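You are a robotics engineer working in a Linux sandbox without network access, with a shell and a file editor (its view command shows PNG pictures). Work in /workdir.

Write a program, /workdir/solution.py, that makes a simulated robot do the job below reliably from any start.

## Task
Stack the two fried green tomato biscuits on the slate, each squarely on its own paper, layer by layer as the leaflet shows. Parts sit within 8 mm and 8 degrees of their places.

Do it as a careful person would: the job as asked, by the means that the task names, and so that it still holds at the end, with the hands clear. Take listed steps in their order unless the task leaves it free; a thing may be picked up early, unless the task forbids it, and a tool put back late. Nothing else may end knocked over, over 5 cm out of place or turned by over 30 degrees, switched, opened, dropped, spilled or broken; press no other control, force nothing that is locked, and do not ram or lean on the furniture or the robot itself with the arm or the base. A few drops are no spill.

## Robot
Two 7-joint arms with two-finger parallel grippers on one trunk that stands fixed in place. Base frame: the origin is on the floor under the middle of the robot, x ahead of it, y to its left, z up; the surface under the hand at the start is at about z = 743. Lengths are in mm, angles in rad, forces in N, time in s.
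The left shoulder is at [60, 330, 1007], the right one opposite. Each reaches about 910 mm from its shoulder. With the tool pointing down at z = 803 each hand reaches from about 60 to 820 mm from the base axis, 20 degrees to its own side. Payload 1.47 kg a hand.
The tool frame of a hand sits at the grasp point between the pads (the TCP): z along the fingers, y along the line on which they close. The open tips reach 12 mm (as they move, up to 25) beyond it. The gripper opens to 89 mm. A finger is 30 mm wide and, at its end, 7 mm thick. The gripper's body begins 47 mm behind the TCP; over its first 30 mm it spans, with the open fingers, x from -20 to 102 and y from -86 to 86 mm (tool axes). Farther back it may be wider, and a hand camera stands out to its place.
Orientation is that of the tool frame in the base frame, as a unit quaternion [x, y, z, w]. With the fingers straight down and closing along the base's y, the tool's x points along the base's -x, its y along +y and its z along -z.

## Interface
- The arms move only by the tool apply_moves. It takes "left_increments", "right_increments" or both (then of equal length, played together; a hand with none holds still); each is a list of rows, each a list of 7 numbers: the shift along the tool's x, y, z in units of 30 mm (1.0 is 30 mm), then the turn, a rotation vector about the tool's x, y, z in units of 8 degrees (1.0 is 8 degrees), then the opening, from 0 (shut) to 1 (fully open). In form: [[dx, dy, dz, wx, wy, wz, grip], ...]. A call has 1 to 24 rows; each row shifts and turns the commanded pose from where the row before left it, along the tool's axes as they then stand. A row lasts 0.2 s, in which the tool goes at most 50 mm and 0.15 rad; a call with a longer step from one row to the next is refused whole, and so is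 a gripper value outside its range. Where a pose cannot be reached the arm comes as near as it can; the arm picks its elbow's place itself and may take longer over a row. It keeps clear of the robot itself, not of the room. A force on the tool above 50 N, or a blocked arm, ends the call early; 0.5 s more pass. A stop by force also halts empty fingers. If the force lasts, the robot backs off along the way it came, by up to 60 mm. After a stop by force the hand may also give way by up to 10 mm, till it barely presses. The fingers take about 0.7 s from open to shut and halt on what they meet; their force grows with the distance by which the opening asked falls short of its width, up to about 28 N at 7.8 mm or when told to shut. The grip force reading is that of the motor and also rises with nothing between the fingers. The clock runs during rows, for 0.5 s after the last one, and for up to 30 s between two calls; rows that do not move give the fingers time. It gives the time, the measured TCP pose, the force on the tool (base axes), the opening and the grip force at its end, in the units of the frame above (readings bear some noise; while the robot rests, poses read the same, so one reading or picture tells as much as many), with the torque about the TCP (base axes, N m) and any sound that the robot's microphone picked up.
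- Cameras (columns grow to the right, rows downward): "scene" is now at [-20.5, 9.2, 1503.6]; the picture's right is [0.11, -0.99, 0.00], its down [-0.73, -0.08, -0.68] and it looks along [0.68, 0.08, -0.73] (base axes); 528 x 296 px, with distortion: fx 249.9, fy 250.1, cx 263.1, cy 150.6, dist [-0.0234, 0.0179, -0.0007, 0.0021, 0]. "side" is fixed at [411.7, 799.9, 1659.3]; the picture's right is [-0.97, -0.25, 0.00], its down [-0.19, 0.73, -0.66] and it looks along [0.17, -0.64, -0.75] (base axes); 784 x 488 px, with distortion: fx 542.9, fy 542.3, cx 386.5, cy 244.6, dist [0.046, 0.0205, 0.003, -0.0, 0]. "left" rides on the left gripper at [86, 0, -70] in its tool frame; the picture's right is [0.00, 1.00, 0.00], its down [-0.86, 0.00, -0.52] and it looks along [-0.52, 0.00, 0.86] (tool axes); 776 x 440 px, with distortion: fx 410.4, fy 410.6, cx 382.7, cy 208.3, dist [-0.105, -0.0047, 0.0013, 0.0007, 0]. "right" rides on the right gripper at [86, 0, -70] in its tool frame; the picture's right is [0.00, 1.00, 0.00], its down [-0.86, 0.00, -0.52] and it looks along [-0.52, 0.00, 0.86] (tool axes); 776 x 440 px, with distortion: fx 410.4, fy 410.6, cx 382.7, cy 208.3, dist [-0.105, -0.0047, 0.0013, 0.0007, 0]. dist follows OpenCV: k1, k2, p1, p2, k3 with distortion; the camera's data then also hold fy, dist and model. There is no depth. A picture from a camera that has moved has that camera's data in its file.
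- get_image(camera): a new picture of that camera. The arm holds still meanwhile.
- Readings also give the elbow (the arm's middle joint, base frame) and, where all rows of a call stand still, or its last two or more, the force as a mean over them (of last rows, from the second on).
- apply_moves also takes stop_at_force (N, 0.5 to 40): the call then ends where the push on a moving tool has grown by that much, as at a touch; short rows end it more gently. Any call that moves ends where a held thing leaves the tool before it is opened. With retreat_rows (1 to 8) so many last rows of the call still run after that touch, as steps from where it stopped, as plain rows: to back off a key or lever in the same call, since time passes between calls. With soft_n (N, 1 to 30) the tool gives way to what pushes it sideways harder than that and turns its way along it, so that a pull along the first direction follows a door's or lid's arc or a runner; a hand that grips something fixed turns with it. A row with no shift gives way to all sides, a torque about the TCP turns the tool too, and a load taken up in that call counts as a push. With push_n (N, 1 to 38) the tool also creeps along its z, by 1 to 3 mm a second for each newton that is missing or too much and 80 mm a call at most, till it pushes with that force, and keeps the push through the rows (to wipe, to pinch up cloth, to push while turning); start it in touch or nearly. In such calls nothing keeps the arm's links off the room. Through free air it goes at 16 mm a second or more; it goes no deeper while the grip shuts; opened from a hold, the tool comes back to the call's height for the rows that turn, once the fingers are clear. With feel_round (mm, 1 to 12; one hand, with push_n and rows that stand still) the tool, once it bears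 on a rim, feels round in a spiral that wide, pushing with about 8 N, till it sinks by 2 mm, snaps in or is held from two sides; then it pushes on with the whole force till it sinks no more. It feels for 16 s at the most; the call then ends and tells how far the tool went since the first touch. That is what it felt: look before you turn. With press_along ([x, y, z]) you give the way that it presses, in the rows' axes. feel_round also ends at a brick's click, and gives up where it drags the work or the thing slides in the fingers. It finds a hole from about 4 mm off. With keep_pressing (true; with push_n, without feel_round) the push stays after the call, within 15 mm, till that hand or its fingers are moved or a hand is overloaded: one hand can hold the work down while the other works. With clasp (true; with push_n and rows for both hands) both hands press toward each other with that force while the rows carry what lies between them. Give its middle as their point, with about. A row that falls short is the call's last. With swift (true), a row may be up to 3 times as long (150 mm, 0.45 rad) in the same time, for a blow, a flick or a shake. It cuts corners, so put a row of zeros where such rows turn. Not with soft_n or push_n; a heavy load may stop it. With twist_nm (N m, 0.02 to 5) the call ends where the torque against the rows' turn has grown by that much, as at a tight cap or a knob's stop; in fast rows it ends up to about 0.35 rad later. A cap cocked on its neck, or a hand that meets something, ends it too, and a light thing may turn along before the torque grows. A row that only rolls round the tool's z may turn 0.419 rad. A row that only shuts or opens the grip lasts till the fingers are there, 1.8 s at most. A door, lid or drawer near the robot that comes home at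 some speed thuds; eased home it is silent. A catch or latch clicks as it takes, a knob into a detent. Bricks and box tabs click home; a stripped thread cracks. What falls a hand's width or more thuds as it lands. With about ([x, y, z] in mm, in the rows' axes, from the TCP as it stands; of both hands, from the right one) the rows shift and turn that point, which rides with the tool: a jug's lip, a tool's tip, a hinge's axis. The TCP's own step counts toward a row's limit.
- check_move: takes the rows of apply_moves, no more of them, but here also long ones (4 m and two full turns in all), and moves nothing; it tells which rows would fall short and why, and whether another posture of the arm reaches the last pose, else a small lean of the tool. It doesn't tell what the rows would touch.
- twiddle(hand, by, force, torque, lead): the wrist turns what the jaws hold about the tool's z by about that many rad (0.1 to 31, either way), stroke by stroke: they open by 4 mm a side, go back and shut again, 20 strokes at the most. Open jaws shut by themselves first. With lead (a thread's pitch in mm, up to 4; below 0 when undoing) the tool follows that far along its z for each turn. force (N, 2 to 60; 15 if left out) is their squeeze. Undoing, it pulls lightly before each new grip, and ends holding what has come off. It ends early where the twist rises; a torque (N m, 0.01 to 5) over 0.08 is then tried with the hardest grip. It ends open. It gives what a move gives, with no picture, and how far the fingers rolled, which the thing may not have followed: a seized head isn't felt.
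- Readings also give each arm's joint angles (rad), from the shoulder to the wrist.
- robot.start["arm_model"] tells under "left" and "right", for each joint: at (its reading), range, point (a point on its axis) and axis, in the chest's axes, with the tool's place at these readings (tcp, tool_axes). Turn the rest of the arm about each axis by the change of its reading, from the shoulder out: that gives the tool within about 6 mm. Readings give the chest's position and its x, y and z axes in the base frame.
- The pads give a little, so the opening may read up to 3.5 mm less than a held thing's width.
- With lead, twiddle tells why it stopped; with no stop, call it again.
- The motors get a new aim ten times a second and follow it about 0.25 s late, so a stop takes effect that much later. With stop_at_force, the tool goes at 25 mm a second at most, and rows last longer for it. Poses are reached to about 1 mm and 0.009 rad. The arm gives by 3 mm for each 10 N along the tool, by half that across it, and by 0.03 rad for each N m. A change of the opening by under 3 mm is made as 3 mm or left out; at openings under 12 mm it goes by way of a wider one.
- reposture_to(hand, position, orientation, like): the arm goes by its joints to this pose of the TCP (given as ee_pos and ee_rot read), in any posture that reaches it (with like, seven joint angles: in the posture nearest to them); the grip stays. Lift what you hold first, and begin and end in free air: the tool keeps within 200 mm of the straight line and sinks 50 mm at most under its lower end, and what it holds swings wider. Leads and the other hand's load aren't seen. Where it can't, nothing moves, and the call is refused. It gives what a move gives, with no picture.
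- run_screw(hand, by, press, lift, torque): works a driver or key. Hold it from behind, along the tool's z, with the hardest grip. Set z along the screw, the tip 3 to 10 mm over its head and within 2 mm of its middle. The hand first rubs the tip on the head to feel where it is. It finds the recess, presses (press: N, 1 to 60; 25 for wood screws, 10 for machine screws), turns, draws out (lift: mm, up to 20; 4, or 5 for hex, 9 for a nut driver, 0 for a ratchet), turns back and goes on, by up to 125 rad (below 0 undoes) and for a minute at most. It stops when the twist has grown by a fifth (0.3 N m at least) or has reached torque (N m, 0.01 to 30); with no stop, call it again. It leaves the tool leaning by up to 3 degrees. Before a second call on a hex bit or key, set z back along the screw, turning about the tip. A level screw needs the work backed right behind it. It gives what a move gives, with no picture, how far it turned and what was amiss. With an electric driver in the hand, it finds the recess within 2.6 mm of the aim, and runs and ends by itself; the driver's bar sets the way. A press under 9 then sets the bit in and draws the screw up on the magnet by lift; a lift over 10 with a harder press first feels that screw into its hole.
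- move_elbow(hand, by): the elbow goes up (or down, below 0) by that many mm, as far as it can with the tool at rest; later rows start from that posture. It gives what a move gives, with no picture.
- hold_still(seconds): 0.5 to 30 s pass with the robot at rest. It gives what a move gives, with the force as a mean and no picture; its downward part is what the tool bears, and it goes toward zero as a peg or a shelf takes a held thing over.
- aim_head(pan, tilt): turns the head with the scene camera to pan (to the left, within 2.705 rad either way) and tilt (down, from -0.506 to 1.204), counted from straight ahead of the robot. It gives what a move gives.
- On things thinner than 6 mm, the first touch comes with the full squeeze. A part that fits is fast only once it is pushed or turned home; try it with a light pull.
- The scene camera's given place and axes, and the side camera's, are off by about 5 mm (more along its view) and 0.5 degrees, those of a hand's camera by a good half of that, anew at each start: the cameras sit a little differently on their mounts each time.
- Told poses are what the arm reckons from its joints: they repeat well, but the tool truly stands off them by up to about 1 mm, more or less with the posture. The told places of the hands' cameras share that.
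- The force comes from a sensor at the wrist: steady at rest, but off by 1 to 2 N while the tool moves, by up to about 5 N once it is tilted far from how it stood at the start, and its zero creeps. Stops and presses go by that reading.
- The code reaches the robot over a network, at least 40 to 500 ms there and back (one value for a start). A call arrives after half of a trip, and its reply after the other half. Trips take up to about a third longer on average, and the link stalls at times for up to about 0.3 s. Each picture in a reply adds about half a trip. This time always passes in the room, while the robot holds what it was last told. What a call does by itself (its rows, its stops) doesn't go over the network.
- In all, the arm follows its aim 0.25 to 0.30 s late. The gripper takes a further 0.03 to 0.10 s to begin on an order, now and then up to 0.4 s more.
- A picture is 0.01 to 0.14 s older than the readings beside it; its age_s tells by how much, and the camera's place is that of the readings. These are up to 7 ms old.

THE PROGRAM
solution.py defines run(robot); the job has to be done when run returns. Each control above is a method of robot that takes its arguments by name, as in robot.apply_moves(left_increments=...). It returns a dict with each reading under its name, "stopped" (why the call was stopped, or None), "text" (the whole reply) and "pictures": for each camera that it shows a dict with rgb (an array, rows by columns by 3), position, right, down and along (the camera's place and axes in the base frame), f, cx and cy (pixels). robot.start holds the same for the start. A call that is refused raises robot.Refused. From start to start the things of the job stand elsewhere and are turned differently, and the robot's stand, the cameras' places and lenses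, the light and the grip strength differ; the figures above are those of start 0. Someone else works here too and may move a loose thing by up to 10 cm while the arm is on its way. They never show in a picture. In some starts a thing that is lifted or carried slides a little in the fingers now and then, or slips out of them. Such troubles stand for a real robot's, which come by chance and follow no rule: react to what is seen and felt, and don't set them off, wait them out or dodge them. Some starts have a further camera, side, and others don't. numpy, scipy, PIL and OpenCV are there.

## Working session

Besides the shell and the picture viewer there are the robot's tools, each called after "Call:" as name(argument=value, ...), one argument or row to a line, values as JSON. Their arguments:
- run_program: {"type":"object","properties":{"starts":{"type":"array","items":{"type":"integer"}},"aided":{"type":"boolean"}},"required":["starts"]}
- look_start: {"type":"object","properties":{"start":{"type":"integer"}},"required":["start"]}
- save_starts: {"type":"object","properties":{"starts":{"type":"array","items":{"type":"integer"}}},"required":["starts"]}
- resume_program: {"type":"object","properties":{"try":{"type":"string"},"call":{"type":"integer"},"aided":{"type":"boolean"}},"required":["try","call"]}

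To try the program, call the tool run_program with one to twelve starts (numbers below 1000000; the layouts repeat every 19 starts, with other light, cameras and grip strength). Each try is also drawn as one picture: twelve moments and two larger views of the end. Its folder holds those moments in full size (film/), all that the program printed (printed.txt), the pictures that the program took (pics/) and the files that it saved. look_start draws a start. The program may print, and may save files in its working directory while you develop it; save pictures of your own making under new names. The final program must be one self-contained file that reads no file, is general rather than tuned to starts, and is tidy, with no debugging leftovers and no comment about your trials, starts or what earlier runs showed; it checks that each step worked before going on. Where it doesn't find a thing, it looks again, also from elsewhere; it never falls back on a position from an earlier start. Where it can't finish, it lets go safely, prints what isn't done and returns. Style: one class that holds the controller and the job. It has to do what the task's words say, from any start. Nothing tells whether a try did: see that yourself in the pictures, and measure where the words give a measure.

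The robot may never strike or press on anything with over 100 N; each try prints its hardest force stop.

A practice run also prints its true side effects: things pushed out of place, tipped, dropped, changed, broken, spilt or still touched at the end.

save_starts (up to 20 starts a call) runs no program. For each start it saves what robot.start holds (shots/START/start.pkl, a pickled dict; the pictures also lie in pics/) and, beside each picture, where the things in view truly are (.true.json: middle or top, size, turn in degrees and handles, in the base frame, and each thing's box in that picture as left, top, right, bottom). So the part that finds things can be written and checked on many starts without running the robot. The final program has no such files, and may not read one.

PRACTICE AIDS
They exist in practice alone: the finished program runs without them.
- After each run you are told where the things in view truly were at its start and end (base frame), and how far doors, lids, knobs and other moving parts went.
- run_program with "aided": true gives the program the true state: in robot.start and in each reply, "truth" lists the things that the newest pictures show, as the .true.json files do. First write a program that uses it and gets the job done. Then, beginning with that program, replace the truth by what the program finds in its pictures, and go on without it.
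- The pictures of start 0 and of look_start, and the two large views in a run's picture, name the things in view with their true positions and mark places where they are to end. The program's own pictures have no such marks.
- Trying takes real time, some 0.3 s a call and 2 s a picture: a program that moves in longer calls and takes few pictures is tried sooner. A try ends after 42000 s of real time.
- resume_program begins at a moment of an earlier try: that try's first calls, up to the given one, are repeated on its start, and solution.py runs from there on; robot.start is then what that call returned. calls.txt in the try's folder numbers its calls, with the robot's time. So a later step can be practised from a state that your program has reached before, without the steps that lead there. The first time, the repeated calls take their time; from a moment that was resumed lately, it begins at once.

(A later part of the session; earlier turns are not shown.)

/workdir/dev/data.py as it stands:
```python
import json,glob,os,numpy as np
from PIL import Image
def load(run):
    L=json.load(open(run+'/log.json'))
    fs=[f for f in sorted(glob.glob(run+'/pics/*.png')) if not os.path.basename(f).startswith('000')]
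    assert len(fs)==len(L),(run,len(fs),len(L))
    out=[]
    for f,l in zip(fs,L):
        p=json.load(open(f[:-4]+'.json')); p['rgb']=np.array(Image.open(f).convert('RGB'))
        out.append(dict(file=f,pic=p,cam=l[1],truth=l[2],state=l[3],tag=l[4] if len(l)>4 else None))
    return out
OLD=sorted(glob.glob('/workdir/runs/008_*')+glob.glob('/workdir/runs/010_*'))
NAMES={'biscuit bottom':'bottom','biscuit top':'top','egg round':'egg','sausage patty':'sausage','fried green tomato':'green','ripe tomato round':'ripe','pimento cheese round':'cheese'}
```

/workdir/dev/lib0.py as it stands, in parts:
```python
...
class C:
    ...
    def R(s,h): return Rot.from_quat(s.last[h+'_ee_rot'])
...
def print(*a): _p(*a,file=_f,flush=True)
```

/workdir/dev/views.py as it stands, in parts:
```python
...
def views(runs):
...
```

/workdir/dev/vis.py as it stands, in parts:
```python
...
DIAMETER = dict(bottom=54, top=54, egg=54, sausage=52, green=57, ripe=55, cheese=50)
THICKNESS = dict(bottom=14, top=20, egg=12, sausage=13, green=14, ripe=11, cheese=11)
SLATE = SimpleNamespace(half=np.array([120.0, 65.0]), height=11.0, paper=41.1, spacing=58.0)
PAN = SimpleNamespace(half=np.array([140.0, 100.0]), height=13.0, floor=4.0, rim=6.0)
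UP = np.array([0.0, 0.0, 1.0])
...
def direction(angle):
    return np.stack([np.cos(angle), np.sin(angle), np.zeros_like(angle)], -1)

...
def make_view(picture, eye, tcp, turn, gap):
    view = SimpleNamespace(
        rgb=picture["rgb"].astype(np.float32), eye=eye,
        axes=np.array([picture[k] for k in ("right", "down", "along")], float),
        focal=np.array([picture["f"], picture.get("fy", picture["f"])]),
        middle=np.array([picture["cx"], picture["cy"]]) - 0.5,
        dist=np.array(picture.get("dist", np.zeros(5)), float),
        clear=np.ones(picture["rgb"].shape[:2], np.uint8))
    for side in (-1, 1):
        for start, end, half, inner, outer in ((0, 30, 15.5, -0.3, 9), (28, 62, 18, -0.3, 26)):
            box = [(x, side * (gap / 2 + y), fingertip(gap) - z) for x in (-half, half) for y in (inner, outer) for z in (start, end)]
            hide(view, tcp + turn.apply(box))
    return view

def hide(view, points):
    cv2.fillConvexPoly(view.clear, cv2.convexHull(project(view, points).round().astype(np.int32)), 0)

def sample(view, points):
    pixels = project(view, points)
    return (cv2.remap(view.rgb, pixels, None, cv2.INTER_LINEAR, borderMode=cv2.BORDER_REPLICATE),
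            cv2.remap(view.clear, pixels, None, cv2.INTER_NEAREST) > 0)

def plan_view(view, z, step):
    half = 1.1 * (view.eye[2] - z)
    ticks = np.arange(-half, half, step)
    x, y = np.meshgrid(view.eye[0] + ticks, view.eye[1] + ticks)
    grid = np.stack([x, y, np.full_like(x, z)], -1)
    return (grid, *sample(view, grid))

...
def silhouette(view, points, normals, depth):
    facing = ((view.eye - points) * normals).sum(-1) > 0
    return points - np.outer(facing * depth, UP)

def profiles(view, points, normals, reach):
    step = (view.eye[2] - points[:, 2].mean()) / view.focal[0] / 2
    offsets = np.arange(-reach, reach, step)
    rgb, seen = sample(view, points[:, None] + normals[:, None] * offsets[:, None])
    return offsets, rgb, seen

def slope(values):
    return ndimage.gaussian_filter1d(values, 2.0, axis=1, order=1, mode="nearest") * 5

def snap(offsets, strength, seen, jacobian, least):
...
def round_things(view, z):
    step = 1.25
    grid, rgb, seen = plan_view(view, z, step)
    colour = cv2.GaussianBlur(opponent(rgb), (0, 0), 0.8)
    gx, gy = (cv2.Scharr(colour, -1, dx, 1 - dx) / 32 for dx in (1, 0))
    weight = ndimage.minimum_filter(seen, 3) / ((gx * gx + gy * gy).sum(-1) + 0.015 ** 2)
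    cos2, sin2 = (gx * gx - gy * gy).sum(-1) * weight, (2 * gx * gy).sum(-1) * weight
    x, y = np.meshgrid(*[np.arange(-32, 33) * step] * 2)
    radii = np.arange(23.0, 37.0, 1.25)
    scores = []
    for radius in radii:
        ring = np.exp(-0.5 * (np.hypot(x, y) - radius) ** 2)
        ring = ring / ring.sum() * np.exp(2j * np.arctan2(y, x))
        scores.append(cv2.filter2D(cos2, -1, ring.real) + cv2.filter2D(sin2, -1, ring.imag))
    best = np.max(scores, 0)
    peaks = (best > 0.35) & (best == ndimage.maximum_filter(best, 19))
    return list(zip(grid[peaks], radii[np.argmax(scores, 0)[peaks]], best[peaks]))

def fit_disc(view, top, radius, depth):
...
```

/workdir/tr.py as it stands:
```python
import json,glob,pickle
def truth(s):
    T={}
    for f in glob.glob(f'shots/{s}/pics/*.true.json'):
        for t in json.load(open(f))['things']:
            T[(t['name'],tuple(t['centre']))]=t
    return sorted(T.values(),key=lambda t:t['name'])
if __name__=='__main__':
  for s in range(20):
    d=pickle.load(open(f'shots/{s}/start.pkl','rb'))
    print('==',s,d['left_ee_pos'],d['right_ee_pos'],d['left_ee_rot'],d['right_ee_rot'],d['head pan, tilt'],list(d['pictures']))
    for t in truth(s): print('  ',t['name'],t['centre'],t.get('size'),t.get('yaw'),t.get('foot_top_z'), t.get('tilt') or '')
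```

View /workdir/v.png

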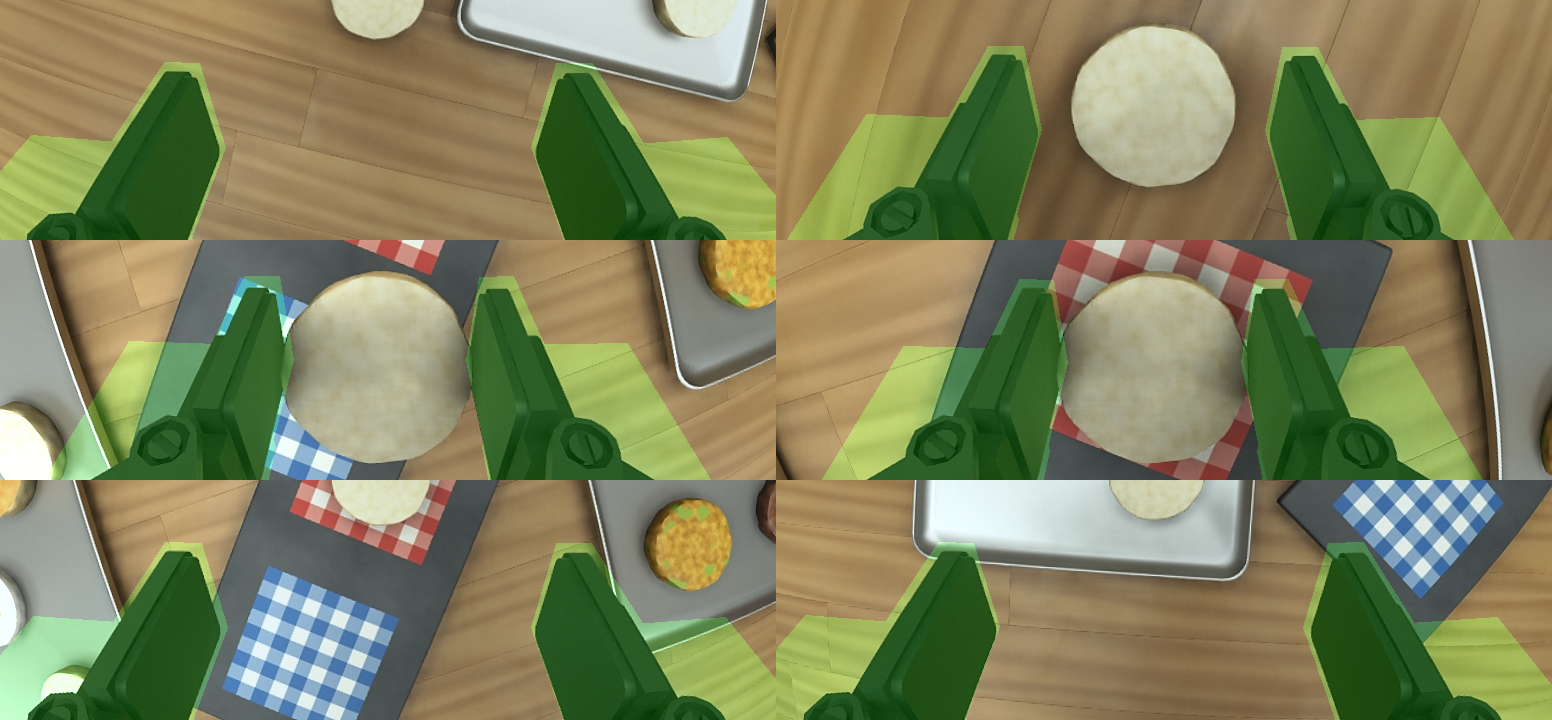

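```bash
cd /workdir/dev && sed -i 's/((0, 30, 15.5, -0.3, 9), (28, 62, 18, -0.3, 26))/((1, 40, 15, 0, 9), (38, 62, 16, 0, 22))/' vis.py && cat > t7.py <<'E'
from views import *
import collections
from scipy.optimize import least_squares
S=collections.defaultdict(list)
for v in views(OLD):
    v.rgb=v.rgb.astype(np.uint8)
    for k,t in v.parts:
        d=v.eye[2]-t[2]; ob=np.hypot(*(v.eye-t)[:2])/d
        held=d<115 and v.gap<60
        if ob<.8 and (t[2]<v.zt+THICKNESS[k]+6 or held) and sample(v,(t+27*direction(np.arange(0,6.28,.2)))[None])[1].mean()>(.5 if held else .95) and (held or v.gap>60): S[k].append((v,t,d,held))
import vis
_s=vis.sample
vis.sample=lambda v,p:(lambda a,b:(a.astype(np.float32),b))(*_s(v,p))
S['yolk']=S['egg']
for k,L in S.items():
    x=np.array([DIAMETER[k]/2-.7,2,THICKNESS[k]-3]) if k!='yolk' else np.array([12,0,0.])
    def res(x): return np.array([(fit_disc(v,t-UP*x[1],x[0],x[2]-x[1])[0]+UP*x[1]-t)*[1,1,.5]*130/d for v,t,d,_ in L])
    for it in range(3):
        r0=res(x).ravel(); J=np.stack([(res(x+e).ravel()-r0)/e.sum() for e in np.diag([.5,2,2])],1)
        ok=(abs(r0)<(6,3,2)[it])&(abs(J)<[6,1.5,1.5]).all(1); x=x-np.linalg.lstsq(J[ok],r0[ok],rcond=None)[0]
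    r=res(x)*[1,1,2]; dd=np.array([l[2] for l in L]); r*=dd[:,None]/130; H=np.array([l[3] for l in L])
    print(k,len(L),x)
    for nm,m in(('held',H),('near',~H&(dd<170)),('mid',(dd>=170)&(dd<290)),('far',dd>=290)): print('    ',nm,m.sum(),'xy',np.percentile(np.hypot(*r[m,:2].T),[50,95,100]),'z',np.percentile(r[m,2],[0,5,50,95,100]))
E
time python t7.py
```

```text
bottom 122 [26.97  2.22 12.28]
     held 18 xy [0.49 1.39 1.8 ] z [-1.59 -1.58 -0.12  1.07  1.12]
     near 27 xy [0.64 1.66 1.71] z [-1.81 -1.11 -0.13  0.6   0.74]
     mid 28 xy [0.8  1.29 1.97] z [-1.51 -1.35  0.02  1.09  1.47]
     far 49 xy [ 1.53  3.36 10.38] z [-16.18  -5.55   1.08   4.91   5.98]
egg 93 [26.72  6.2   8.25]
     held 6 xy [0.76 1.17 1.22] z [3.3  3.31 4.15 5.03 5.17]
     near 23 xy [1.34 1.92 2.45] z [-0.43  0.92  1.61  2.37  5.57]
     mid 32 xy [2.31 6.14 6.93] z [-3.9  -3.36  2.39  7.88  8.39]
     far 32 xy [ 3.23  8.02 16.04] z [-12.66  -9.14   0.67  16.39  24.63]
top 173 [26.35  5.   18.64]
     held 35 xy [0.75 1.22 1.39] z [-0.85 -0.76  0.31  1.27  1.68]
     near 30 xy [0.67 2.01 2.06] z [-1.39 -0.52  0.46  1.17  1.22]
     mid 65 xy [0.89 1.99 2.1 ] z [-3.13 -2.18 -0.48  1.17  2.59]
     far 43 xy [1.5  3.04 3.85] z [-7.34 -6.8  -2.48  1.61  2.39]
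ripe 102 [27.29  2.63  8.22]Traceback (most recent call last):
  File "/workdir/dev/t7.py", line 23, in <module>
    for nm,m in(('held',H),('near',~H&(dd<170)),('mid',(dd>=170)&(dd<290)),('far',dd>=290)): print('    ',nm,m.sum(),'xy',np.percentile(np.hypot(*r[m,:2].T),[50,95,100]),'z',np.percentile(r[m,2],[0,5,50,95,100]))
                                                                                                                          ~~~~~~~~~~~~~^^^^^^^^^^^^^^^^^^^^^^^^^^^^^^^^^^
    return _quantile_unchecked(
        a, q, axis, out, overwrite_input, method, keepdims, weights)
    return _ureduce(a,
                    func=_quantile_ureduce_func,
    ...<5 lines>...
                    overwrite_input=overwrite_input,
                    method=method)
    r = func(a, **kwargs)
    result = _quantile(arr,
                       quantiles=q,
    ...<2 lines>...
                       out=out,
                       weights=wgt)
    slices_having_nans = np.isnan(arr[-1, ...])
                                  ~~~^^^^^^^^^
IndexError: index -1 is out of bounds for axis 0 with size 0

real	0m30.931s
user	0m30.161s
sys	0m0.804s
```

```bash
cd /workdir/dev && sed -i 's/held=d<115 and v.gap<60/held=d<125 and v.gap<60 and ob<.5/' t7.py && time python t7.py
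```

```text
bottom 148 [26.9   2.2  12.86]
     held 44 xy [0.5  1.72 1.81] z [-2.12 -1.33 -0.08  1.27  1.42]
     near 27 xy [0.59 1.59 1.66] z [-1.44 -0.74  0.14  0.91  1.08]
     mid 28 xy [0.79 1.29 1.97] z [-1.55 -0.93  0.67  1.8   2.21]
     far 49 xy [ 1.59  3.48 10.65] z [-16.6   -5.01   1.28   5.87   6.93]
egg 107 [26.64  4.6   9.07]
     held 20 xy [0.75 2.15 2.16] z [0.86 1.63 2.55 3.68 3.74]
     near 23 xy [1.42 2.21 2.24] z [-2.31 -0.93  0.05  2.19  3.75]
     mid 32 xy [ 2.31 10.31 10.99] z [-9.31 -9.04 -0.91  4.79  5.31]
     far 32 xy [ 3.68 12.31 13.42] z [-18.75 -13.2   -0.    14.43  18.96]
top 182 [26.37  5.09 18.64]
     held 44 xy [0.77 1.4  1.58] z [-0.82 -0.7   0.3   1.66  1.98]
     near 30 xy [0.64 2.   2.04] z [-1.35 -0.61  0.4   1.11  1.19]
     mid 65 xy [0.87 1.99 2.07] z [-3.15 -2.28 -0.54  1.23  2.58]
     far 43 xy [1.52 3.06 3.94] z [-7.37 -6.59 -2.58  1.62  2.41]
ripe 118 [27.21  2.31  8.2 ]
     held 16 xy [0.78 1.99 2.18] z [-3.09 -1.94 -0.51  0.39  0.97]
     near 34 xy [0.72 1.78 2.01] z [-6.88 -1.88  0.48  2.82  3.67]
     mid 36 xy [0.97 2.34 2.57] z [-4.15 -3.4  -0.09  2.73  2.89]
     far 32 xy [1.48 3.48 6.12] z [-12.6   -7.33  -0.02   3.57   3.7 ]
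sausage 73 [25.44  3.27  8.99]
     held 20 xy [0.68 1.38 1.85] z [-2.25 -2.03 -0.53  1.79  2.1 ]
     near 11 xy [0.89 1.89 2.36] z [-1.48 -0.78  1.07  2.89  3.7 ]
     mid 21 xy [1.01 1.94 2.25] z [-4.5  -3.45  0.82  3.25  3.97]
     far 21 xy [1.44 3.35 5.08] z [-7.61 -7.24 -0.69  3.39  3.78]
green 165 [27.94  3.2  10.59]
     held 44 xy [0.68 1.5  1.75] z [-2.25 -1.81 -0.34  1.72  1.94]
     near 32 xy [0.84 1.56 1.62] z [-2.69 -1.77  0.65  3.13  3.3 ]
     mid 39 xy [0.95 1.92 2.21] z [-4.29 -3.43  0.57  3.09  3.73]
     far 50 xy [ 1.61  3.25 17.19] z [-33.01  -7.95  -1.54   2.64   5.26]
cheese 122 [24.45  1.97  8.  ]
     held 18 xy [0.84 1.26 1.79] z [-1.68 -1.62  0.    0.92  1.76]
     near 21 xy [0.9  1.45 2.06] z [-2.72 -1.81  0.42  2.96  3.06]
     mid 49 xy [1.17 2.24 2.86] z [-4.81 -4.    0.01  2.53  3.29]
     far 34 xy [1.47 3.86 5.26] z [-9.93 -8.35 -1.15  1.75  3.36]
yolk 107 [11.83  0.58 -1.27]
     held 20 xy [0.57 1.76 2.06] z [-1.86 -1.83  0.63  2.02  2.06]
     near 23 xy [0.71 1.84 2.11] z [-1.36 -0.67  1.44  2.61  2.89]
     mid 32 xy [1.02 3.93 5.58] z [-6.57 -6.17 -1.38  3.51  4.91]
     far 32 xy [2.64 7.18 8.98] z [-22.18 -14.13  -6.68   0.32   3.01]
real	0m54.920s
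user	0m53.939s
sys	0m0.847s
```

```bash
cd /workdir/dev && sed -i 's/radii = np.arange(23.0, 37.0, 1.25)/radii = np.r_[11.25:16:1.25, 23:36:1.25]/' vis.py && cat > t8.py <<'E'
from views import *
import collections
S=collections.defaultdict(list); C=collections.defaultdict(list)
def looks(v,c,R):
    rr=np.linspace(.1,.85,16)
    rgb,seen=sample(v,c+R*rr[:,None,None]*direction(np.radians(np.arange(0,360,4.))))
    if seen.mean()<.9: return None
    rgb=np.minimum(rgb*(np.array([1.29,1,.68])/v.wood),255).astype(np.float32)
    h,s,val=np.moveaxis(cv2.cvtColor(rgb/255,cv2.COLOR_RGB2HSV),-1,0); h=(h+120)%360-120
    o=slice(9,None); m=np.median(h[o]); lg=np.log(rgb[...,1]+10)
    fine=lg-ndimage.gaussian_filter(lg,(2,3),mode=('nearest','wrap')); hf=h-ndimage.median_filter(h,(5,7),mode='nearest')
    return [m,np.median(s[o]),np.median(val[o]),np.median(s[:4])-np.median(s[o]),np.percentile(h[o],96)-m,np.percentile(hf[4:],1.5),100*np.median(abs(fine[4:14]))]
for v in views(OLD):
    for k,t in v.parts:
        d=v.eye[2]-t[2]; ob=np.hypot(*(v.eye-t)[:2])/d
        if ob>.8 or v.gap<60: continue
        f=looks(v,t,DIAMETER[k]/2-1)
        if f: S[k].append(f+[d])
    if v.gap>80 and v.eye[2]>v.zt+230:
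        cand=round_things(v,v.zt+16); used=set()
        for k,t in v.parts:
            X=v.eye+(t-v.eye)*(v.eye[2]-v.zt-16)/(v.eye[2]-t[2]); ob=np.hypot(*(v.eye-t)[:2])/(v.eye[2]-t[2])
            m=[i for i,c in enumerate(cand) if np.linalg.norm(c[0]-X)<16]; used|=set(m)
            if ob<.8 and sample(v,(t+27*direction(np.arange(0,6.28,.2)))[None])[1].mean()>.95:
                b=max(m,key=lambda i:cand[i][2]) if m else None
                C[k,t[2]>v.zt+THICKNESS[k]+6].append([cand[b][2],np.linalg.norm(cand[b][0]-X),cand[b][1]] if m else [0,0,0])
        for i,c in enumerate(cand):
            if i not in used and np.hypot(*(v.eye-c[0])[:2])/(v.eye[2]-c[0][2])<.8: C['false',c[1]<20].append([c[2],0,c[1]])
for k,a in S.items():
    print(k,len(a)); print(np.percentile(a,[0,3,50,97,100],axis=0))
for k in sorted(C): a=np.array(C[k]); print(k,len(a),np.percentile(a[:,0],[0,5,50,95,100]),np.percentile(a[:,1],[50,95,100]),np.percentile(a[:,2],[1,50,100]))
pickle.dump(dict(S),open('feat.pkl','wb'))
E
time python t8.py
```

```text
bottom 159
[[  -0.12    0.      0.5    -0.01    0.1  -110.25    0.08  130.49]
 [  42.02    0.06    0.57   -0.01    0.44  -11.85    0.1   134.95]
 [  45.59    0.18    0.9    -0.      2.18   -2.42    0.71  233.94]
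 [  76.45    0.24    1.      0.01   11.     -1.19    1.16  373.68]
 [ 180.32    0.26    1.      0.02   60.12   -1.06    1.52  376.86]]
top 196
[[ 32.18   0.59   0.46  -0.04   1.73  -3.86   1.38 123.77]
 [ 32.46   0.6    0.54  -0.03   1.91  -1.71   1.44 127.49]
 [ 34.73   0.64   0.79  -0.01   2.33  -1.06   1.68 225.71]
 [ 36.59   0.66   0.95   0.01   4.31  -0.72   2.14 365.35]
 [ 38.16   0.67   1.     0.05  16.49  -0.64   2.42 370.86]]
egg 122
[[ -29.78    0.      0.51    0.33    0.   -202.32    0.15  131.77]
 [  19.85    0.      0.65    0.5     0.44  -80.87    0.24  135.31]
 [  43.72    0.05    0.93    0.65    7.02   -6.69    2.63  239.12]
 [ 181.75    0.1     1.      0.73  101.91   -2.79    3.34  373.5 ]
 [ 183.49    0.13    1.      0.75  140.64   -0.97    3.73  378.86]]
ripe 125
[[  1.89   0.04   0.4   -0.31   4.77 -59.99   0.25 135.96]
 [  4.59   0.21   0.48  -0.21   5.33  -3.39   1.19 138.63]
 [  7.38   0.66   0.87  -0.11  10.55  -1.67   6.3  237.42]
 [ 10.53   0.82   1.    -0.02  18.73  -0.77  10.71 376.28]
 [180.     0.84   1.     0.   170.65  -0.57  12.62 379.85]]
sausage 90
[[ 14.57   0.24   0.19  -0.04   1.3   -7.78   1.56 135.88]
 [ 16.32   0.28   0.23  -0.03   1.59  -5.41   1.81 137.85]
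 [ 18.53   0.43   0.46  -0.     2.83  -2.57   3.04 237.57]
 [ 20.1    0.55   0.69   0.04   6.15  -1.23   4.33 376.04]
 [ 20.24   0.58   0.74   0.05 172.01  -1.     4.43 377.85]]
green 167
[[ 35.59   0.48   0.38  -0.03  16.06  -9.61   2.63 132.96]
 [ 35.87   0.54   0.48  -0.02  23.69  -8.91   3.06 136.35]
 [ 38.16   0.64   0.78   0.    32.17  -5.18   3.95 235.92]
 [ 47.37   0.69   0.98   0.01  36.47  -2.6    4.95 375.9 ]
 [ 53.56   0.7    1.     0.01  38.49  -2.15   5.08 376.85]]
cheese 137
[[ 30.76   0.38   0.58  -0.03   1.39 -19.65   0.86 135.96]
 [ 31.12   0.48   0.68  -0.01   1.54 -14.78   1.25 138.54]
 [ 33.91   0.64   0.94   0.     2.49  -8.13   1.85 240.45]
 [ 50.59   0.72   1.     0.02   8.23  -3.27   2.37 378.77]
 [ 64.3    0.75   1.     0.02  12.07  -2.4    2.52 379.85]]
('bottom', np.False_) 77 [0.7  0.79 0.9  0.96 0.98] [1.62 4.09 4.73] [26.75 26.75 29.25]
('bottom', np.True_) 37 [0.73 0.73 0.81 0.84 0.85] [1.15 2.2  2.83] [26.75 26.75 26.75]
('cheese', np.False_) 83 [0.89 0.94 0.96 0.97 0.98] [2.32 4.96 7.51] [24.25 25.5  26.75]
('cheese', np.True_) 11 [0.8  0.8  0.81 0.84 0.84] [1.24 3.63 4.63] [29.38 30.5  31.75]
('egg', np.False_) 64 [0.98 0.98 0.99 0.99 0.99] [0.95 2.77 4.12] [11.25 11.25 12.5 ]
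('egg', np.True_) 21 [0.97 0.98 0.99 0.99 0.99] [1.16 2.24 3.25] [13.75 13.75 15.  ]
('false', np.False_) 1167 [0.35 0.36 0.41 0.49 0.63] [0. 0. 0.] [23.   24.25 35.5 ]
('false', np.True_) 4029 [0.35 0.36 0.44 0.59 0.83] [0. 0. 0.] [11.25 12.5  15.  ]
('green', np.False_) 89 [0.81 0.94 0.96 0.97 0.97] [2.07 5.26 8.61] [28.   29.25 30.5 ]
('green', np.True_) 32 [0.76 0.76 0.86 0.91 0.91] [1.23 3.59 4.5 ] [29.64 31.12 31.75]
('ripe', np.False_) 68 [0.85 0.96 0.99 0.99 0.99] [1.51 4.28 6.2 ] [25.5 28.  28. ]
('ripe', np.True_) 13 [0.94 0.94 0.96 0.97 0.97] [1.   2.41 3.13] [30.5  30.5  31.75]
('sausage', np.False_) 42 [0.94 0.95 0.96 0.96 0.97] [1.82 5.04 6.11] [25.5  26.75 26.75]
('sausage', np.True_) 18 [0.68 0.68 0.77 0.81 0.81] [2.53 5.91 6.85] [23. 23. 28.]
('top', np.False_) 108 [0.95 0.96 0.98 0.99 0.99] [2.51 4.6  9.72] [26.75 26.75 28.  ]
('top', np.True_) 26 [0.88 0.88 0.9  0.97 0.97] [1.54 3.66 4.15] [30.81 33.   33.  ]
real	1m57.031s
user	1m55.333s
sys	0m1.787s
```

```bash
cd /workdir/dev && cat >> vis.py <<'E'

def turned(points, yaw):
    return Rotation.from_euler("z", yaw).apply(points)

def rectangle(half, margin):
    points, normals = [], []
    for axis in (0, 1):
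        for side in (-1, 1):
            for along in np.arange(margin - half[1 - axis], half[1 - axis] - margin + 0.1, 4):
                normals.append(side * np.eye(3)[axis])
                points.append(normals[-1] * half[axis] + along * np.eye(3)[1 - axis])
    return np.array(points), np.array(normals)

def saturation(rgb):
    return 1 - rgb.min(-1) / np.maximum(rgb.max(-1), 1)

def fit_board(view, model, top, yaw):
    points, normals = rectangle(model.half, 5 if model is SLATE else 20)
    depth = np.full(len(points), model.height - 1 if model is SLATE else 0)
    if model is SLATE:
        square, outward = rectangle([SLATE.paper] * 2, 3)
        points = np.r_[points, square + [SLATE.spacing, 0, 0], square - [SLATE.spacing, 0, 0]]
        normals = np.r_[normals, -outward, -outward]
        depth = np.r_[depth, np.zeros(2 * len(square))]
    for reach in (9, 5, 3):
        arms, facing = turned(points, yaw), turned(normals, yaw)
        offsets, rgb, seen = profiles(view, silhouette(view, top + arms, facing, depth), facing, reach)
        sight = top + arms - view.eye
        jacobian = np.c_[facing[:, :2], np.cross(arms, facing)[:, 2] / 100, -(sight * facing).sum(1) / sight[:, 2]]
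        contrast = np.log(rgb.max(-1) + 10) if model is SLATE else 2 * saturation(rgb)
        change, found, visible = snap(offsets, slope(contrast), seen, jacobian, 0.15)
        top, yaw = top + change[[0, 1, 3]], yaw + change[2] / 100
    ends = normals[:, 0] != 0
    support = min(found[group].sum() / max(visible[group].sum(), 15) for group in (ends, ~ends))
    return top, yaw, support, min(visible[ends].sum(), visible[~ends].sum())

def search_board(view, model, z):
    step = 4.0
    grid, rgb, seen = plan_view(view, z, step)
    grey = saturation(rgb) < 0.3
    dark = grey & (rgb.max(-1) < 0.7 * np.median(rgb.max(-1)[seen]))
    blue = (rgb[..., 2] > 1.25 * rgb[..., 0]) & ~dark
    maps = [((2.0 * (dark if model is SLATE else grey) - 1) * seen).astype(np.float32), (blue & seen).astype(np.float32)]
    x, y = np.meshgrid(*[np.arange(-48, 49) * step] * 2)
    yaws = np.radians(np.arange(0, 360 if model is SLATE else 180, 3.0))
    scores = []
    for yaw in yaws:
        u, v = x * np.cos(yaw) + y * np.sin(yaw), y * np.cos(yaw) - x * np.sin(yaw)
        outside = np.maximum(abs(u) - model.half[0], abs(v) - model.half[1])
        frame = np.clip(-outside / step, -1, 1) * (abs(outside) < 16)
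        paper = (np.maximum(abs(u - SLATE.spacing), abs(v)) < SLATE.paper) * 0.5 if model is SLATE else -1.0 * (outside < 0)
        scores.append((cv2.filter2D(maps[0], -1, frame, borderType=cv2.BORDER_CONSTANT) + cv2.filter2D(maps[1], -1, paper, borderType=cv2.BORDER_CONSTANT)) / abs(frame).sum())
    best = np.max(scores, 0)
    peaks = (best > 0.25) & (best == ndimage.maximum_filter(best, 61))
    return list(zip(grid[peaks], yaws[np.argmax(scores, 0)[peaks]], best[peaks]))
E
cat > t9.py <<'E'
from views import *
import collections,time
S=collections.defaultdict(list)
def wrap(a,p): return (a+p/2)%p-p/2
for v in views(OLD):
    for k,t in v.parts:
        if t[2]>v.zt+THICKNESS[k]+6:
            ring=30*direction(np.arange(0,6.28,.3)); held=v.gap<60 and np.linalg.norm(t-v.tcp)<40
            hide(v,np.r_[t+ring,t+ring-UP*(THICKNESS[k] if held else t[2]-v.zt-11)])
    for nm,M in(('slate',SLATE),(' pan',PAN)):
        T=[(np.array([*t['centre'][:2],t['foot_top_z'][1]]),np.radians(t['yaw']+(90 if M is PAN else 0))) for t in v.truth if nm in t['name']]
        if v.eye[2]>v.zt+230 and v.gap>80:
            cat='far' if v.eye[2]>v.zt+350 else 'mid'; got=set()
            for c,yaw,sc in search_board(v,M,743+M.height if cat=='far' else v.zt+M.height):
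                c,yaw,q,n=fit_board(v,M,c,yaw)
                e=[(np.hypot(*(c-t)[:2]),c[2]-t[2],np.degrees(wrap(yaw-y,np.pi*(2 if M is SLATE else 1))),i) for i,(t,y) in enumerate(T)]
                e=min(e) if e else (999,0,0,-1); ok=e[0]<8 and abs(e[2])<4
                S[nm,cat,ok].append([*e[:3],sc,q,n])
                if not ok and q>.6: print('bad',v.file,nm,np.array(S[nm,cat,ok][-1]))
        if M is SLATE and v.gap<60 and T and np.hypot(*(T[0][0]-v.tcp)[:2])<135:
            t,y=T[0]; c,yaw,q,n=fit_board(v,M,t+np.random.uniform(-2,2,3),y)
            S['track','',1].append([np.hypot(*(c-t)[:2]),c[2]-t[2],np.degrees(yaw-y),0,q,n])
            for _ in range(3):
                c,yaw,q,n=fit_board(v,M,t+np.random.uniform(5,60)*direction(np.random.uniform(0,6.3)),y+np.random.normal()*.05)
                if np.hypot(*(c-t)[:2])>3: S['track','',0].append([np.hypot(*(c-t)[:2]),c[2]-t[2],np.degrees(yaw-y),0,q,n])
for k in sorted(S): a=np.array(S[k]); print(k,len(a),*[n+str(np.percentile(a[:,i],[0,5,50,95,100])) for i,n in enumerate(['xy','z','yaw','\n      sc','q','n'])])
E
time python t9.py
```

```text
bad 008_start1/pics/007_left.png  pan [334.02  -5.3   88.98   0.3    1.    30.  ]
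bad 008_start1/pics/167_left.png  pan [259.18   0.2  -14.07   0.27   0.9   30.  ]
bad 008_start1/pics/016_right.png  pan [257.18 -17.24 -13.95   0.32   0.62  41.  ]
bad 008_start1/pics/087_right.png slate [ 82.79   3.79 -90.38   0.29   0.79  42.  ]
bad 008_start1/pics/119_right.png  pan [241.05   0.02  76.2    0.26   0.71  38.  ]
bad 008_start1/pics/135_right.png  pan [240.89  -0.09  76.19   0.27   0.71  38.  ]
bad 008_start1/pics/147_right.png slate [82.17  5.13 90.15  0.3   0.7  44.  ]
bad 008_start12/pics/163_left.png  pan [ 55.29  -0.11 -89.86   0.37   1.    34.  ]
bad 008_start12/pics/221_left.png  pan [ 55.46  -0.52 -89.75   0.38   1.    39.  ]
bad 008_start12/pics/016_right.png  pan [331.11   8.41  82.45   0.32   1.    23.  ]
bad 008_start12/pics/103_right.png  pan [ 63.28  -8.23 -89.27   0.34   0.67  41.  ]
bad 008_start12/pics/142_right.png  pan [ 63.26  -8.34 -89.3    0.35   0.67  41.  ]
bad 008_start22/pics/062_left.png  pan [ 59.56  -6.03 -89.88   0.33   0.84  37.  ]
bad 008_start22/pics/149_left.png  pan [242.98   1.44   0.76   0.26   0.96  24.  ]
bad 008_start22/pics/208_left.png  pan [231.55   1.08 -86.11   0.25   0.92  25.  ]
bad 008_start22/pics/016_right.png  pan [278.76  -3.4  -85.84   0.32   0.87  13.  ]
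bad 008_start22/pics/087_right.png slate [ 82.47   3.91 -90.33   0.31   0.67  46.  ]
bad 010_start100/pics/013_right.png  pan [232.03  -3.22 -74.93   0.26   1.    25.  ]
bad 010_start100/pics/016_right.png  pan [306.52  -3.78 -89.83   0.34   0.88  32.  ]
bad 010_start100/pics/016_right.png  pan [233.95  -0.08 -74.8    0.29   0.64  41.  ]
bad 010_start100/pics/107_right.png  pan [274.    -0.56  15.16   0.27   1.    27.  ]
bad 010_start100/pics/168_right.png  pan [307.42  -2.88 -89.83   0.27   0.73  14.  ]
bad 010_start100/pics/168_right.png  pan [307.42  -2.92 -89.81   0.27   0.73  14.  ]
bad 010_start101/pics/016_right.png  pan [214.8   -1.75 -63.21   0.3    0.63  41.  ]
bad 010_start101/pics/119_right.png  pan [237.54   0.18  26.71   0.27   1.    25.  ]
bad 010_start104/pics/014_right.png  pan [230.09   2.07  53.65   0.31   0.63  41.  ]
bad 010_start104/pics/016_right.png slate [ 9.26 -7.65  0.72  0.38  0.72 50.  ]
bad 010_start104/pics/016_right.png  pan [333.32   2.85 -88.83   0.39   0.9   30.  ]
bad 010_start104/pics/086_right.png  pan [ 56.73   0.3  -89.9    0.36   1.    28.  ]
bad 010_start109/pics/034_left.png slate [  0.45  -0.35 179.9    0.5    1.    71.  ]
bad 010_start109/pics/052_left.png  pan [54.21  0.18 89.85  0.31  1.   33.  ]
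bad 010_start109/pics/077_right.png  pan [212.35   0.05  83.91   0.28   0.93  30.  ]
bad 010_start109/pics/095_right.png  pan [53.98  0.77 89.83  0.34  1.   38.  ]
bad 010_start110/pics/084_right.png  pan [ 59.86  -6.6  -89.97   0.35   0.71  40.  ]
bad 010_start110/pics/105_right.png  pan [ 55.01   1.64 -89.97   0.28   1.    23.  ]
bad 010_start110/pics/144_right.png  pan [55.62  0.19 89.96  0.3   0.98 24.  ]
bad 010_start112/pics/074_left.png  pan [55.55 -0.33 89.88  0.32  1.   32.  ]
bad 010_start112/pics/117_right.png  pan [169.87  -5.84  -5.82   0.3    0.65  41.  ]
bad 010_start95/pics/063_left.png  pan [56.84 -1.23 89.34  0.32  0.63 41.  ]
bad 010_start95/pics/205_left.png  pan [55.06  0.65 89.41  0.27  0.66 29.  ]
bad 010_start95/pics/224_left.png  pan [228.72  -0.32 -41.32   0.26   0.6   41.  ]
bad 010_start95/pics/016_right.png  pan [313.68   8.81 -84.88   0.38   0.8   30.  ]
bad 010_start95/pics/169_right.png  pan [207.39   0.48 -40.99   0.28   0.66  41.  ]
bad 010_start99/pics/062_left.png  pan [55.42  0.44 89.34  0.33  1.   33.  ]
bad 010_start99/pics/084_right.png  pan [241.43  -0.9   -2.99   0.3    0.61  44.  ]
bad 010_start99/pics/104_right.png  pan [182.1   -0.94  -2.     0.3    0.66  41.  ]
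(' pan', 'far', np.False_) 54 xy[ 64.01 224.41 317.37 358.34 446.67] z[-17.24  -7.22   2.46  10.72  13.19] yaw[-89.95 -89.8  -82.92  89.86  89.95] 
      sc[0.25 0.26 0.31 0.41 0.44] q[0.   0.03 0.35 0.93 1.  ] n[ 2.  5. 30. 61. 82.]
(' pan', 'far', np.True_) 86 xy[0.25 0.41 1.66 3.39 6.5 ] z[-3.09 -1.25  0.66  2.73  8.61] yaw[-0.7  -0.63  0.08  0.55  0.85] 
      sc[0.37 0.52 0.71 0.9  0.93] q[0.89 0.97 1.   1.   1.  ] n[17.  41.  56.5 82.  82. ]
(' pan', 'mid', np.False_) 174 xy[ 12.79  55.6  245.9  346.31 360.11] z[-13.94  -7.13  -0.17   7.17  10.37] yaw[-89.97 -89.87  -5.79  89.9   89.99] 
      sc[0.25 0.25 0.29 0.35 0.4 ] q[0.   0.   0.38 1.   1.  ] n[ 0.   2.3 39.5 79.4 82. ]
(' pan', 'mid', np.True_) 237 xy[0.07 0.46 1.22 3.03 3.77] z[-3.62 -2.39 -0.4   1.57  4.41] yaw[-0.79 -0.66  0.05  0.52  0.85] 
      sc[0.25 0.28 0.51 0.58 0.7 ] q[0.33 0.94 1.   1.   1.  ] n[ 5. 15. 38. 41. 67.]
('slate', 'far', np.False_) 34 xy[  9.26  45.34 274.62 326.83 346.2 ] z[-20.88 -10.51  -2.05  10.02  12.72] yaw[-172.56 -127.95    0.3   157.17  179.91] 
      sc[0.25 0.25 0.27 0.38 0.41] q[0.01 0.02 0.21 0.43 0.72] n[ 50.   87.5 142.  142.  142. ]
('slate', 'far', np.True_) 61 xy[0.18 0.42 1.85 5.38 6.16] z[-5.32 -4.57 -1.52  0.9   2.38] yaw[-0.35 -0.29  0.12  0.66  0.74] 
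      sc[0.39 0.43 0.89 1.08 1.12] q[0.48 0.61 0.94 1.   1.  ] n[ 59.  65. 131. 142. 142.]
('slate', 'mid', np.False_) 63 xy[  0.45  43.23 272.85 316.92 344.65] z[-17.    -9.8   -2.76   6.02   8.65] yaw[-179.95 -161.43  -14.67  168.15  179.9 ] 
      sc[0.25 0.26 0.28 0.38 0.5 ] q[0.   0.06 0.21 0.66 1.  ] n[ 29.  42. 142. 142. 142.]
('slate', 'mid', np.True_) 178 xy[0.1  0.28 1.14 3.24 4.71] z[-4.58 -3.17 -1.49  0.39  2.44] yaw[-0.78 -0.23  0.1   0.69  0.93] 
      sc[0.26 0.34 0.81 0.99 1.08] q[0.19 0.84 1.   1.   1.  ] n[ 24.    42.   101.5  133.15 142.  ]
('track', '', 0) 580 xy[ 3.6   9.03 35.26 57.46 65.51] z[-16.15  -3.3   -0.76   3.64  10.73] yaw[-11.17  -3.61   0.09   5.76  12.71] 
      sc[0. 0. 0. 0. 0.] q[0.   0.   0.03 0.25 0.52] n[  5.    23.    60.5  111.05 139.  ]
('track', '', 1) 222 xy[0.11 0.24 0.84 1.99 2.53] z[-4.46 -2.96 -1.47 -0.17  1.08] yaw[-0.35 -0.25  0.09  0.64  0.74] 
      sc[0. 0. 0. 0. 0.] q[0.84 0.94 0.99 1.   1.  ] n[ 41.    46.    68.   126.95 142.  ]
real	3m42.648s
user	3m37.459s
sys	0m2.535s
```

```bash
cd /workdir && grep -h -i "reach" runs/00*/out.txt runs/00*/printed.txt | cut -c1-420 | head -6; echo; for w in down place; do echo $w $(cat runs/008*/out.txt runs/010*/out.txt | grep -c " $w ") $(cat runs/008*/out.txt runs/010*/out.txt | grep " $w " | grep -c "force on the tool"); done; cat runs/008*/out.txt runs/010*/out.txt | grep -E " (down|place) " | grep "force on the tool" | cut -c1-130 | head -12; python - <<'E'
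import numpy as np,pickle
from tr import truth
for s in range(19):
    T=truth(s); P=[t for t in T if t['name']=='bread pan'][0]; a=np.radians(P['yaw']+90); R=np.array([[np.cos(a),np.sin(a)],[-np.sin(a),np.cos(a)]])
    S=[t for t in T if 'slate' in t['name']][0]; u=np.array([np.cos(np.radians(S['yaw'])),np.sin(np.radians(S['yaw']))])*58
    d=pickle.load(open(f'shots/{s}/start.pkl','rb'))
    print(s,[(R@np.subtract(t['centre'][:2],P['centre'][:2])).round().tolist() for t in T if 'bottom' in t['name']],int(max(np.linalg.norm(S['centre'][:2]+k*u-[60,y]) for k in(-1,1) for y in(-330,330))),[int(f(np.linalg.norm(np.abs(t['centre'][:2])-[60,330]) for t in T if t.get('size',[99])[0]<60)) for f in(min,max)],np.round(d['left_ee_pos']),np.round(d['right_ee_pos']),set(t['name'] for t in T)-set(t['name'] for t in truth(0)))
E
```

```text
{'stopped': None, 'text': 'right hand would fall short: row 1 (row 1: the arm is stretched; short by 467.0 mm and 0.0 rad; no clear posture reaches the last pose from here)', 'right hand would fall short': 'row 1 (row 1: the arm is stretched; short by 467.0 mm and 0.0 rad; no clear posture reaches the last pose from here)', 'truth': [{'name': 'serving slate', 'centre': [683.0, 39.0, 749.0], 'size': [240.0, 130.0, 11.
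left 1 every row is in reach
left -1 left hand would fall short: row 6, 7, 8, 9, 10, 11, 12 (row 6: joint 7 at its end (1 is at the shoulder); short by 0.0 mm and 0.122 rad; another posture of the arm reaches the last pose)
right 1 every row is in reach
right -1 right hand would fall short: row 5, 6, 7, 8, 9, 10, 11, 12 (row 5: joint 7 at its end (1 is at the shoulder); short by 0.0 mm and 0.262 rad; another posture of the arm reaches the last pose)

down 115 4
place 109 2
22 down left t 34.1 p [534.4 219.3 786.1] err [ 0.4 -0.7  4.1] 0.24 F [-0.7, -0.5, 0.4] g 68 67.9 0.0 stopped in row 5 (left hand)
65 place right t 100.2 p [671.4  40.2 801.5] err [ 0.4 -0.1  2.4] 0.15 F [0.3, -0.4, 0.5] g 54.6 54.8 2.6 stopped in row 5 (right 
170 place left t 258.8 p [658.3 153.3 837.2] err [-0.4 -0.9  0.2] 0.31 F [0.0, 0.0, 0.4] g 52.7 54.0 3.4 stopped in row 4 (left ha
22 down left t 30.6 p [598.7 332.3 773.1] err [-0.3  0.3  4.1] 0.23 F [-0.2, -0.1, 0.7] g 68 68.0 0.5 stopped in row 5 (left hand)
49 down left t 62.4 p [599.5 331.6 772.9] err [ 0.5 -0.4  3.9] 0.38 F [0.1, -0.2, 0.6] g 68 67.5 0.4 stopped in row 5 (left hand):
22 down left t 35.1 p [514.1 258.9 776. ] err [ 0.1 -0.1  3. ] 0.35 F [-0.2, -0.1, 0.4] g 68 68.0 0.0 stopped in row 5 (left hand)Traceback (most recent call last):
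  File "<stdin>", line 4, in <module>
IndexError: list index out of range
```

```bash
cd /workdir && python - <<'E'
import numpy as np,pickle
from tr import truth
for s in range(19):
  try:
    T=truth(s); P=[t for t in T if t['name']=='bread pan'][0]; a=np.radians(P['yaw']+90); R=np.array([[np.cos(a),np.sin(a)],[-np.sin(a),np.cos(a)]])
    S=[t for t in T if 'slate' in t['name']][0]; u=np.array([np.cos(np.radians(S['yaw'])),np.sin(np.radians(S['yaw']))])*58
    d=pickle.load(open(f'shots/{s}/start.pkl','rb'))
    print(s,[(R@np.subtract(t['centre'][:2],P['centre'][:2])).round().tolist() for t in T if 'bottom' in t['name']],int(max(np.linalg.norm(S['centre'][:2]+k*u-[60,y]) for k in(-1,1) for y in(-330,330))),[int(f(np.linalg.norm(np.abs(t['centre'][:2])-[60,330]) for t in T if t.get('size',[99])[0]<60)) for f in(min,max)],np.round(d['left_ee_pos']),np.round(d['right_ee_pos']),set(t['name'] for t in T)-set(t['name'] for t in truth(0)))
  except IndexError: print(s,[t['name'] for t in T])
E
```

```text
0 ['biscuit bottom', 'biscuit bottom', 'biscuit top', 'biscuit top', 'checked towel', 'egg round', 'fillings pan', 'fried green tomato', 'fried green tomato', 'pimento cheese round', 'ripe tomato round', 'sausage patty', 'serving slate']
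1 [[-105.0, 63.0], [-80.0, -44.0]] 737 [457, 691] [ 460.   52. 1016.] [ 374. -273. 1094.] {'bread pan'}
2 [[-68.0, 32.0], [-80.0, -44.0]] 731 [521, 703] [ 396.  240. 1059.] [ 443. -134. 1051.] {'bread pan'}
3 ['biscuit bottom', 'biscuit bottom', 'biscuit top', 'biscuit top', 'egg round', 'fillings pan', 'fried green tomato', 'fried green tomato', 'pimento cheese round', 'ripe tomato round', 'sausage patty', 'serving slate']
4 ['biscuit bottom', 'biscuit bottom', 'biscuit top', 'biscuit top', 'checked towel', 'egg round', 'fried green tomato', 'fried green tomato', 'pimento cheese round', 'ripe tomato round', 'sausage patty', 'serving slate']
5 ['biscuit bottom', 'biscuit bottom', 'biscuit top', 'biscuit top', 'checked towel', 'egg round', 'fillings pan', 'fried green tomato', 'fried green tomato', 'pimento cheese round', 'ripe tomato round', 'sausage patty', 'serving slate']
6 ['biscuit bottom', 'biscuit bottom', 'biscuit top', 'biscuit top', 'checked towel', 'egg round', 'fillings pan', 'fried green tomato', 'fried green tomato', 'pimento cheese round', 'ripe tomato round', 'sausage patty', 'serving slate']
7 [[-79.0, 44.0], [-80.0, -42.0]] 714 [509, 686] [ 444.  297. 1028.] [ 441. -139. 1066.] {'bread pan'}
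8 ['biscuit bottom', 'biscuit bottom', 'biscuit top', 'biscuit top', 'egg round', 'fillings pan', 'fried green tomato', 'fried green tomato', 'pimento cheese round', 'ripe tomato round', 'sausage patty', 'serving slate']
9 ['biscuit bottom', 'biscuit bottom', 'biscuit top', 'biscuit top', 'egg round', 'fillings pan', 'fried green tomato', 'fried green tomato', 'pimento cheese round', 'ripe tomato round', 'sausage patty', 'serving slate']
10 ['biscuit bottom', 'biscuit bottom', 'biscuit top', 'biscuit top', 'egg round', 'fillings pan', 'fried green tomato', 'fried green tomato', 'pimento cheese round', 'ripe tomato round', 'sausage patty', 'serving slate']
11 [[-87.0, 130.0], [-81.0, -42.0]] 717 [504, 696] [ 454.   89. 1027.] [ 399. -236. 1085.] {'bread pan'}
12 [[-106.0, 59.0], [-80.0, -44.0]] 763 [491, 683] [ 422.  192. 1074.] [ 445. -126. 1019.] {'bread pan'}
13 [[-108.0, 36.0], [-80.0, -43.0]] 764 [492, 696] [ 425.  182. 1061.] [ 431. -169. 1070.] {'bread pan'}
14 ['biscuit bottom', 'biscuit bottom', 'biscuit top', 'biscuit top', 'egg round', 'fillings pan', 'fried green tomato', 'fried green tomato', 'pimento cheese round', 'ripe tomato round', 'sausage patty', 'serving slate']
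15 [[-169.0, 67.0], [-80.0, -44.0]] 715 [459, 727] [ 485.   91. 1058.] [ 420. -275. 1032.] {'bread pan'}
16 [[-102.0, 54.0], [-81.0, -43.0]] 672 [464, 674] [ 422.  190. 1032.] [ 458. -226. 1031.] {'bread pan'}
17 [[-80.0, 43.0], [-80.0, -43.0]] 750 [498, 703] [511. 206. 990.] [ 506. -310. 1030.] {'bread pan'}
18 ['biscuit bottom', 'biscuit bottom', 'biscuit top', 'biscuit top', 'egg round', 'fillings pan', 'fried green tomato', 'fried green tomato', 'pimento cheese round', 'ripe tomato round', 'sausage patty', 'serving slate']
```

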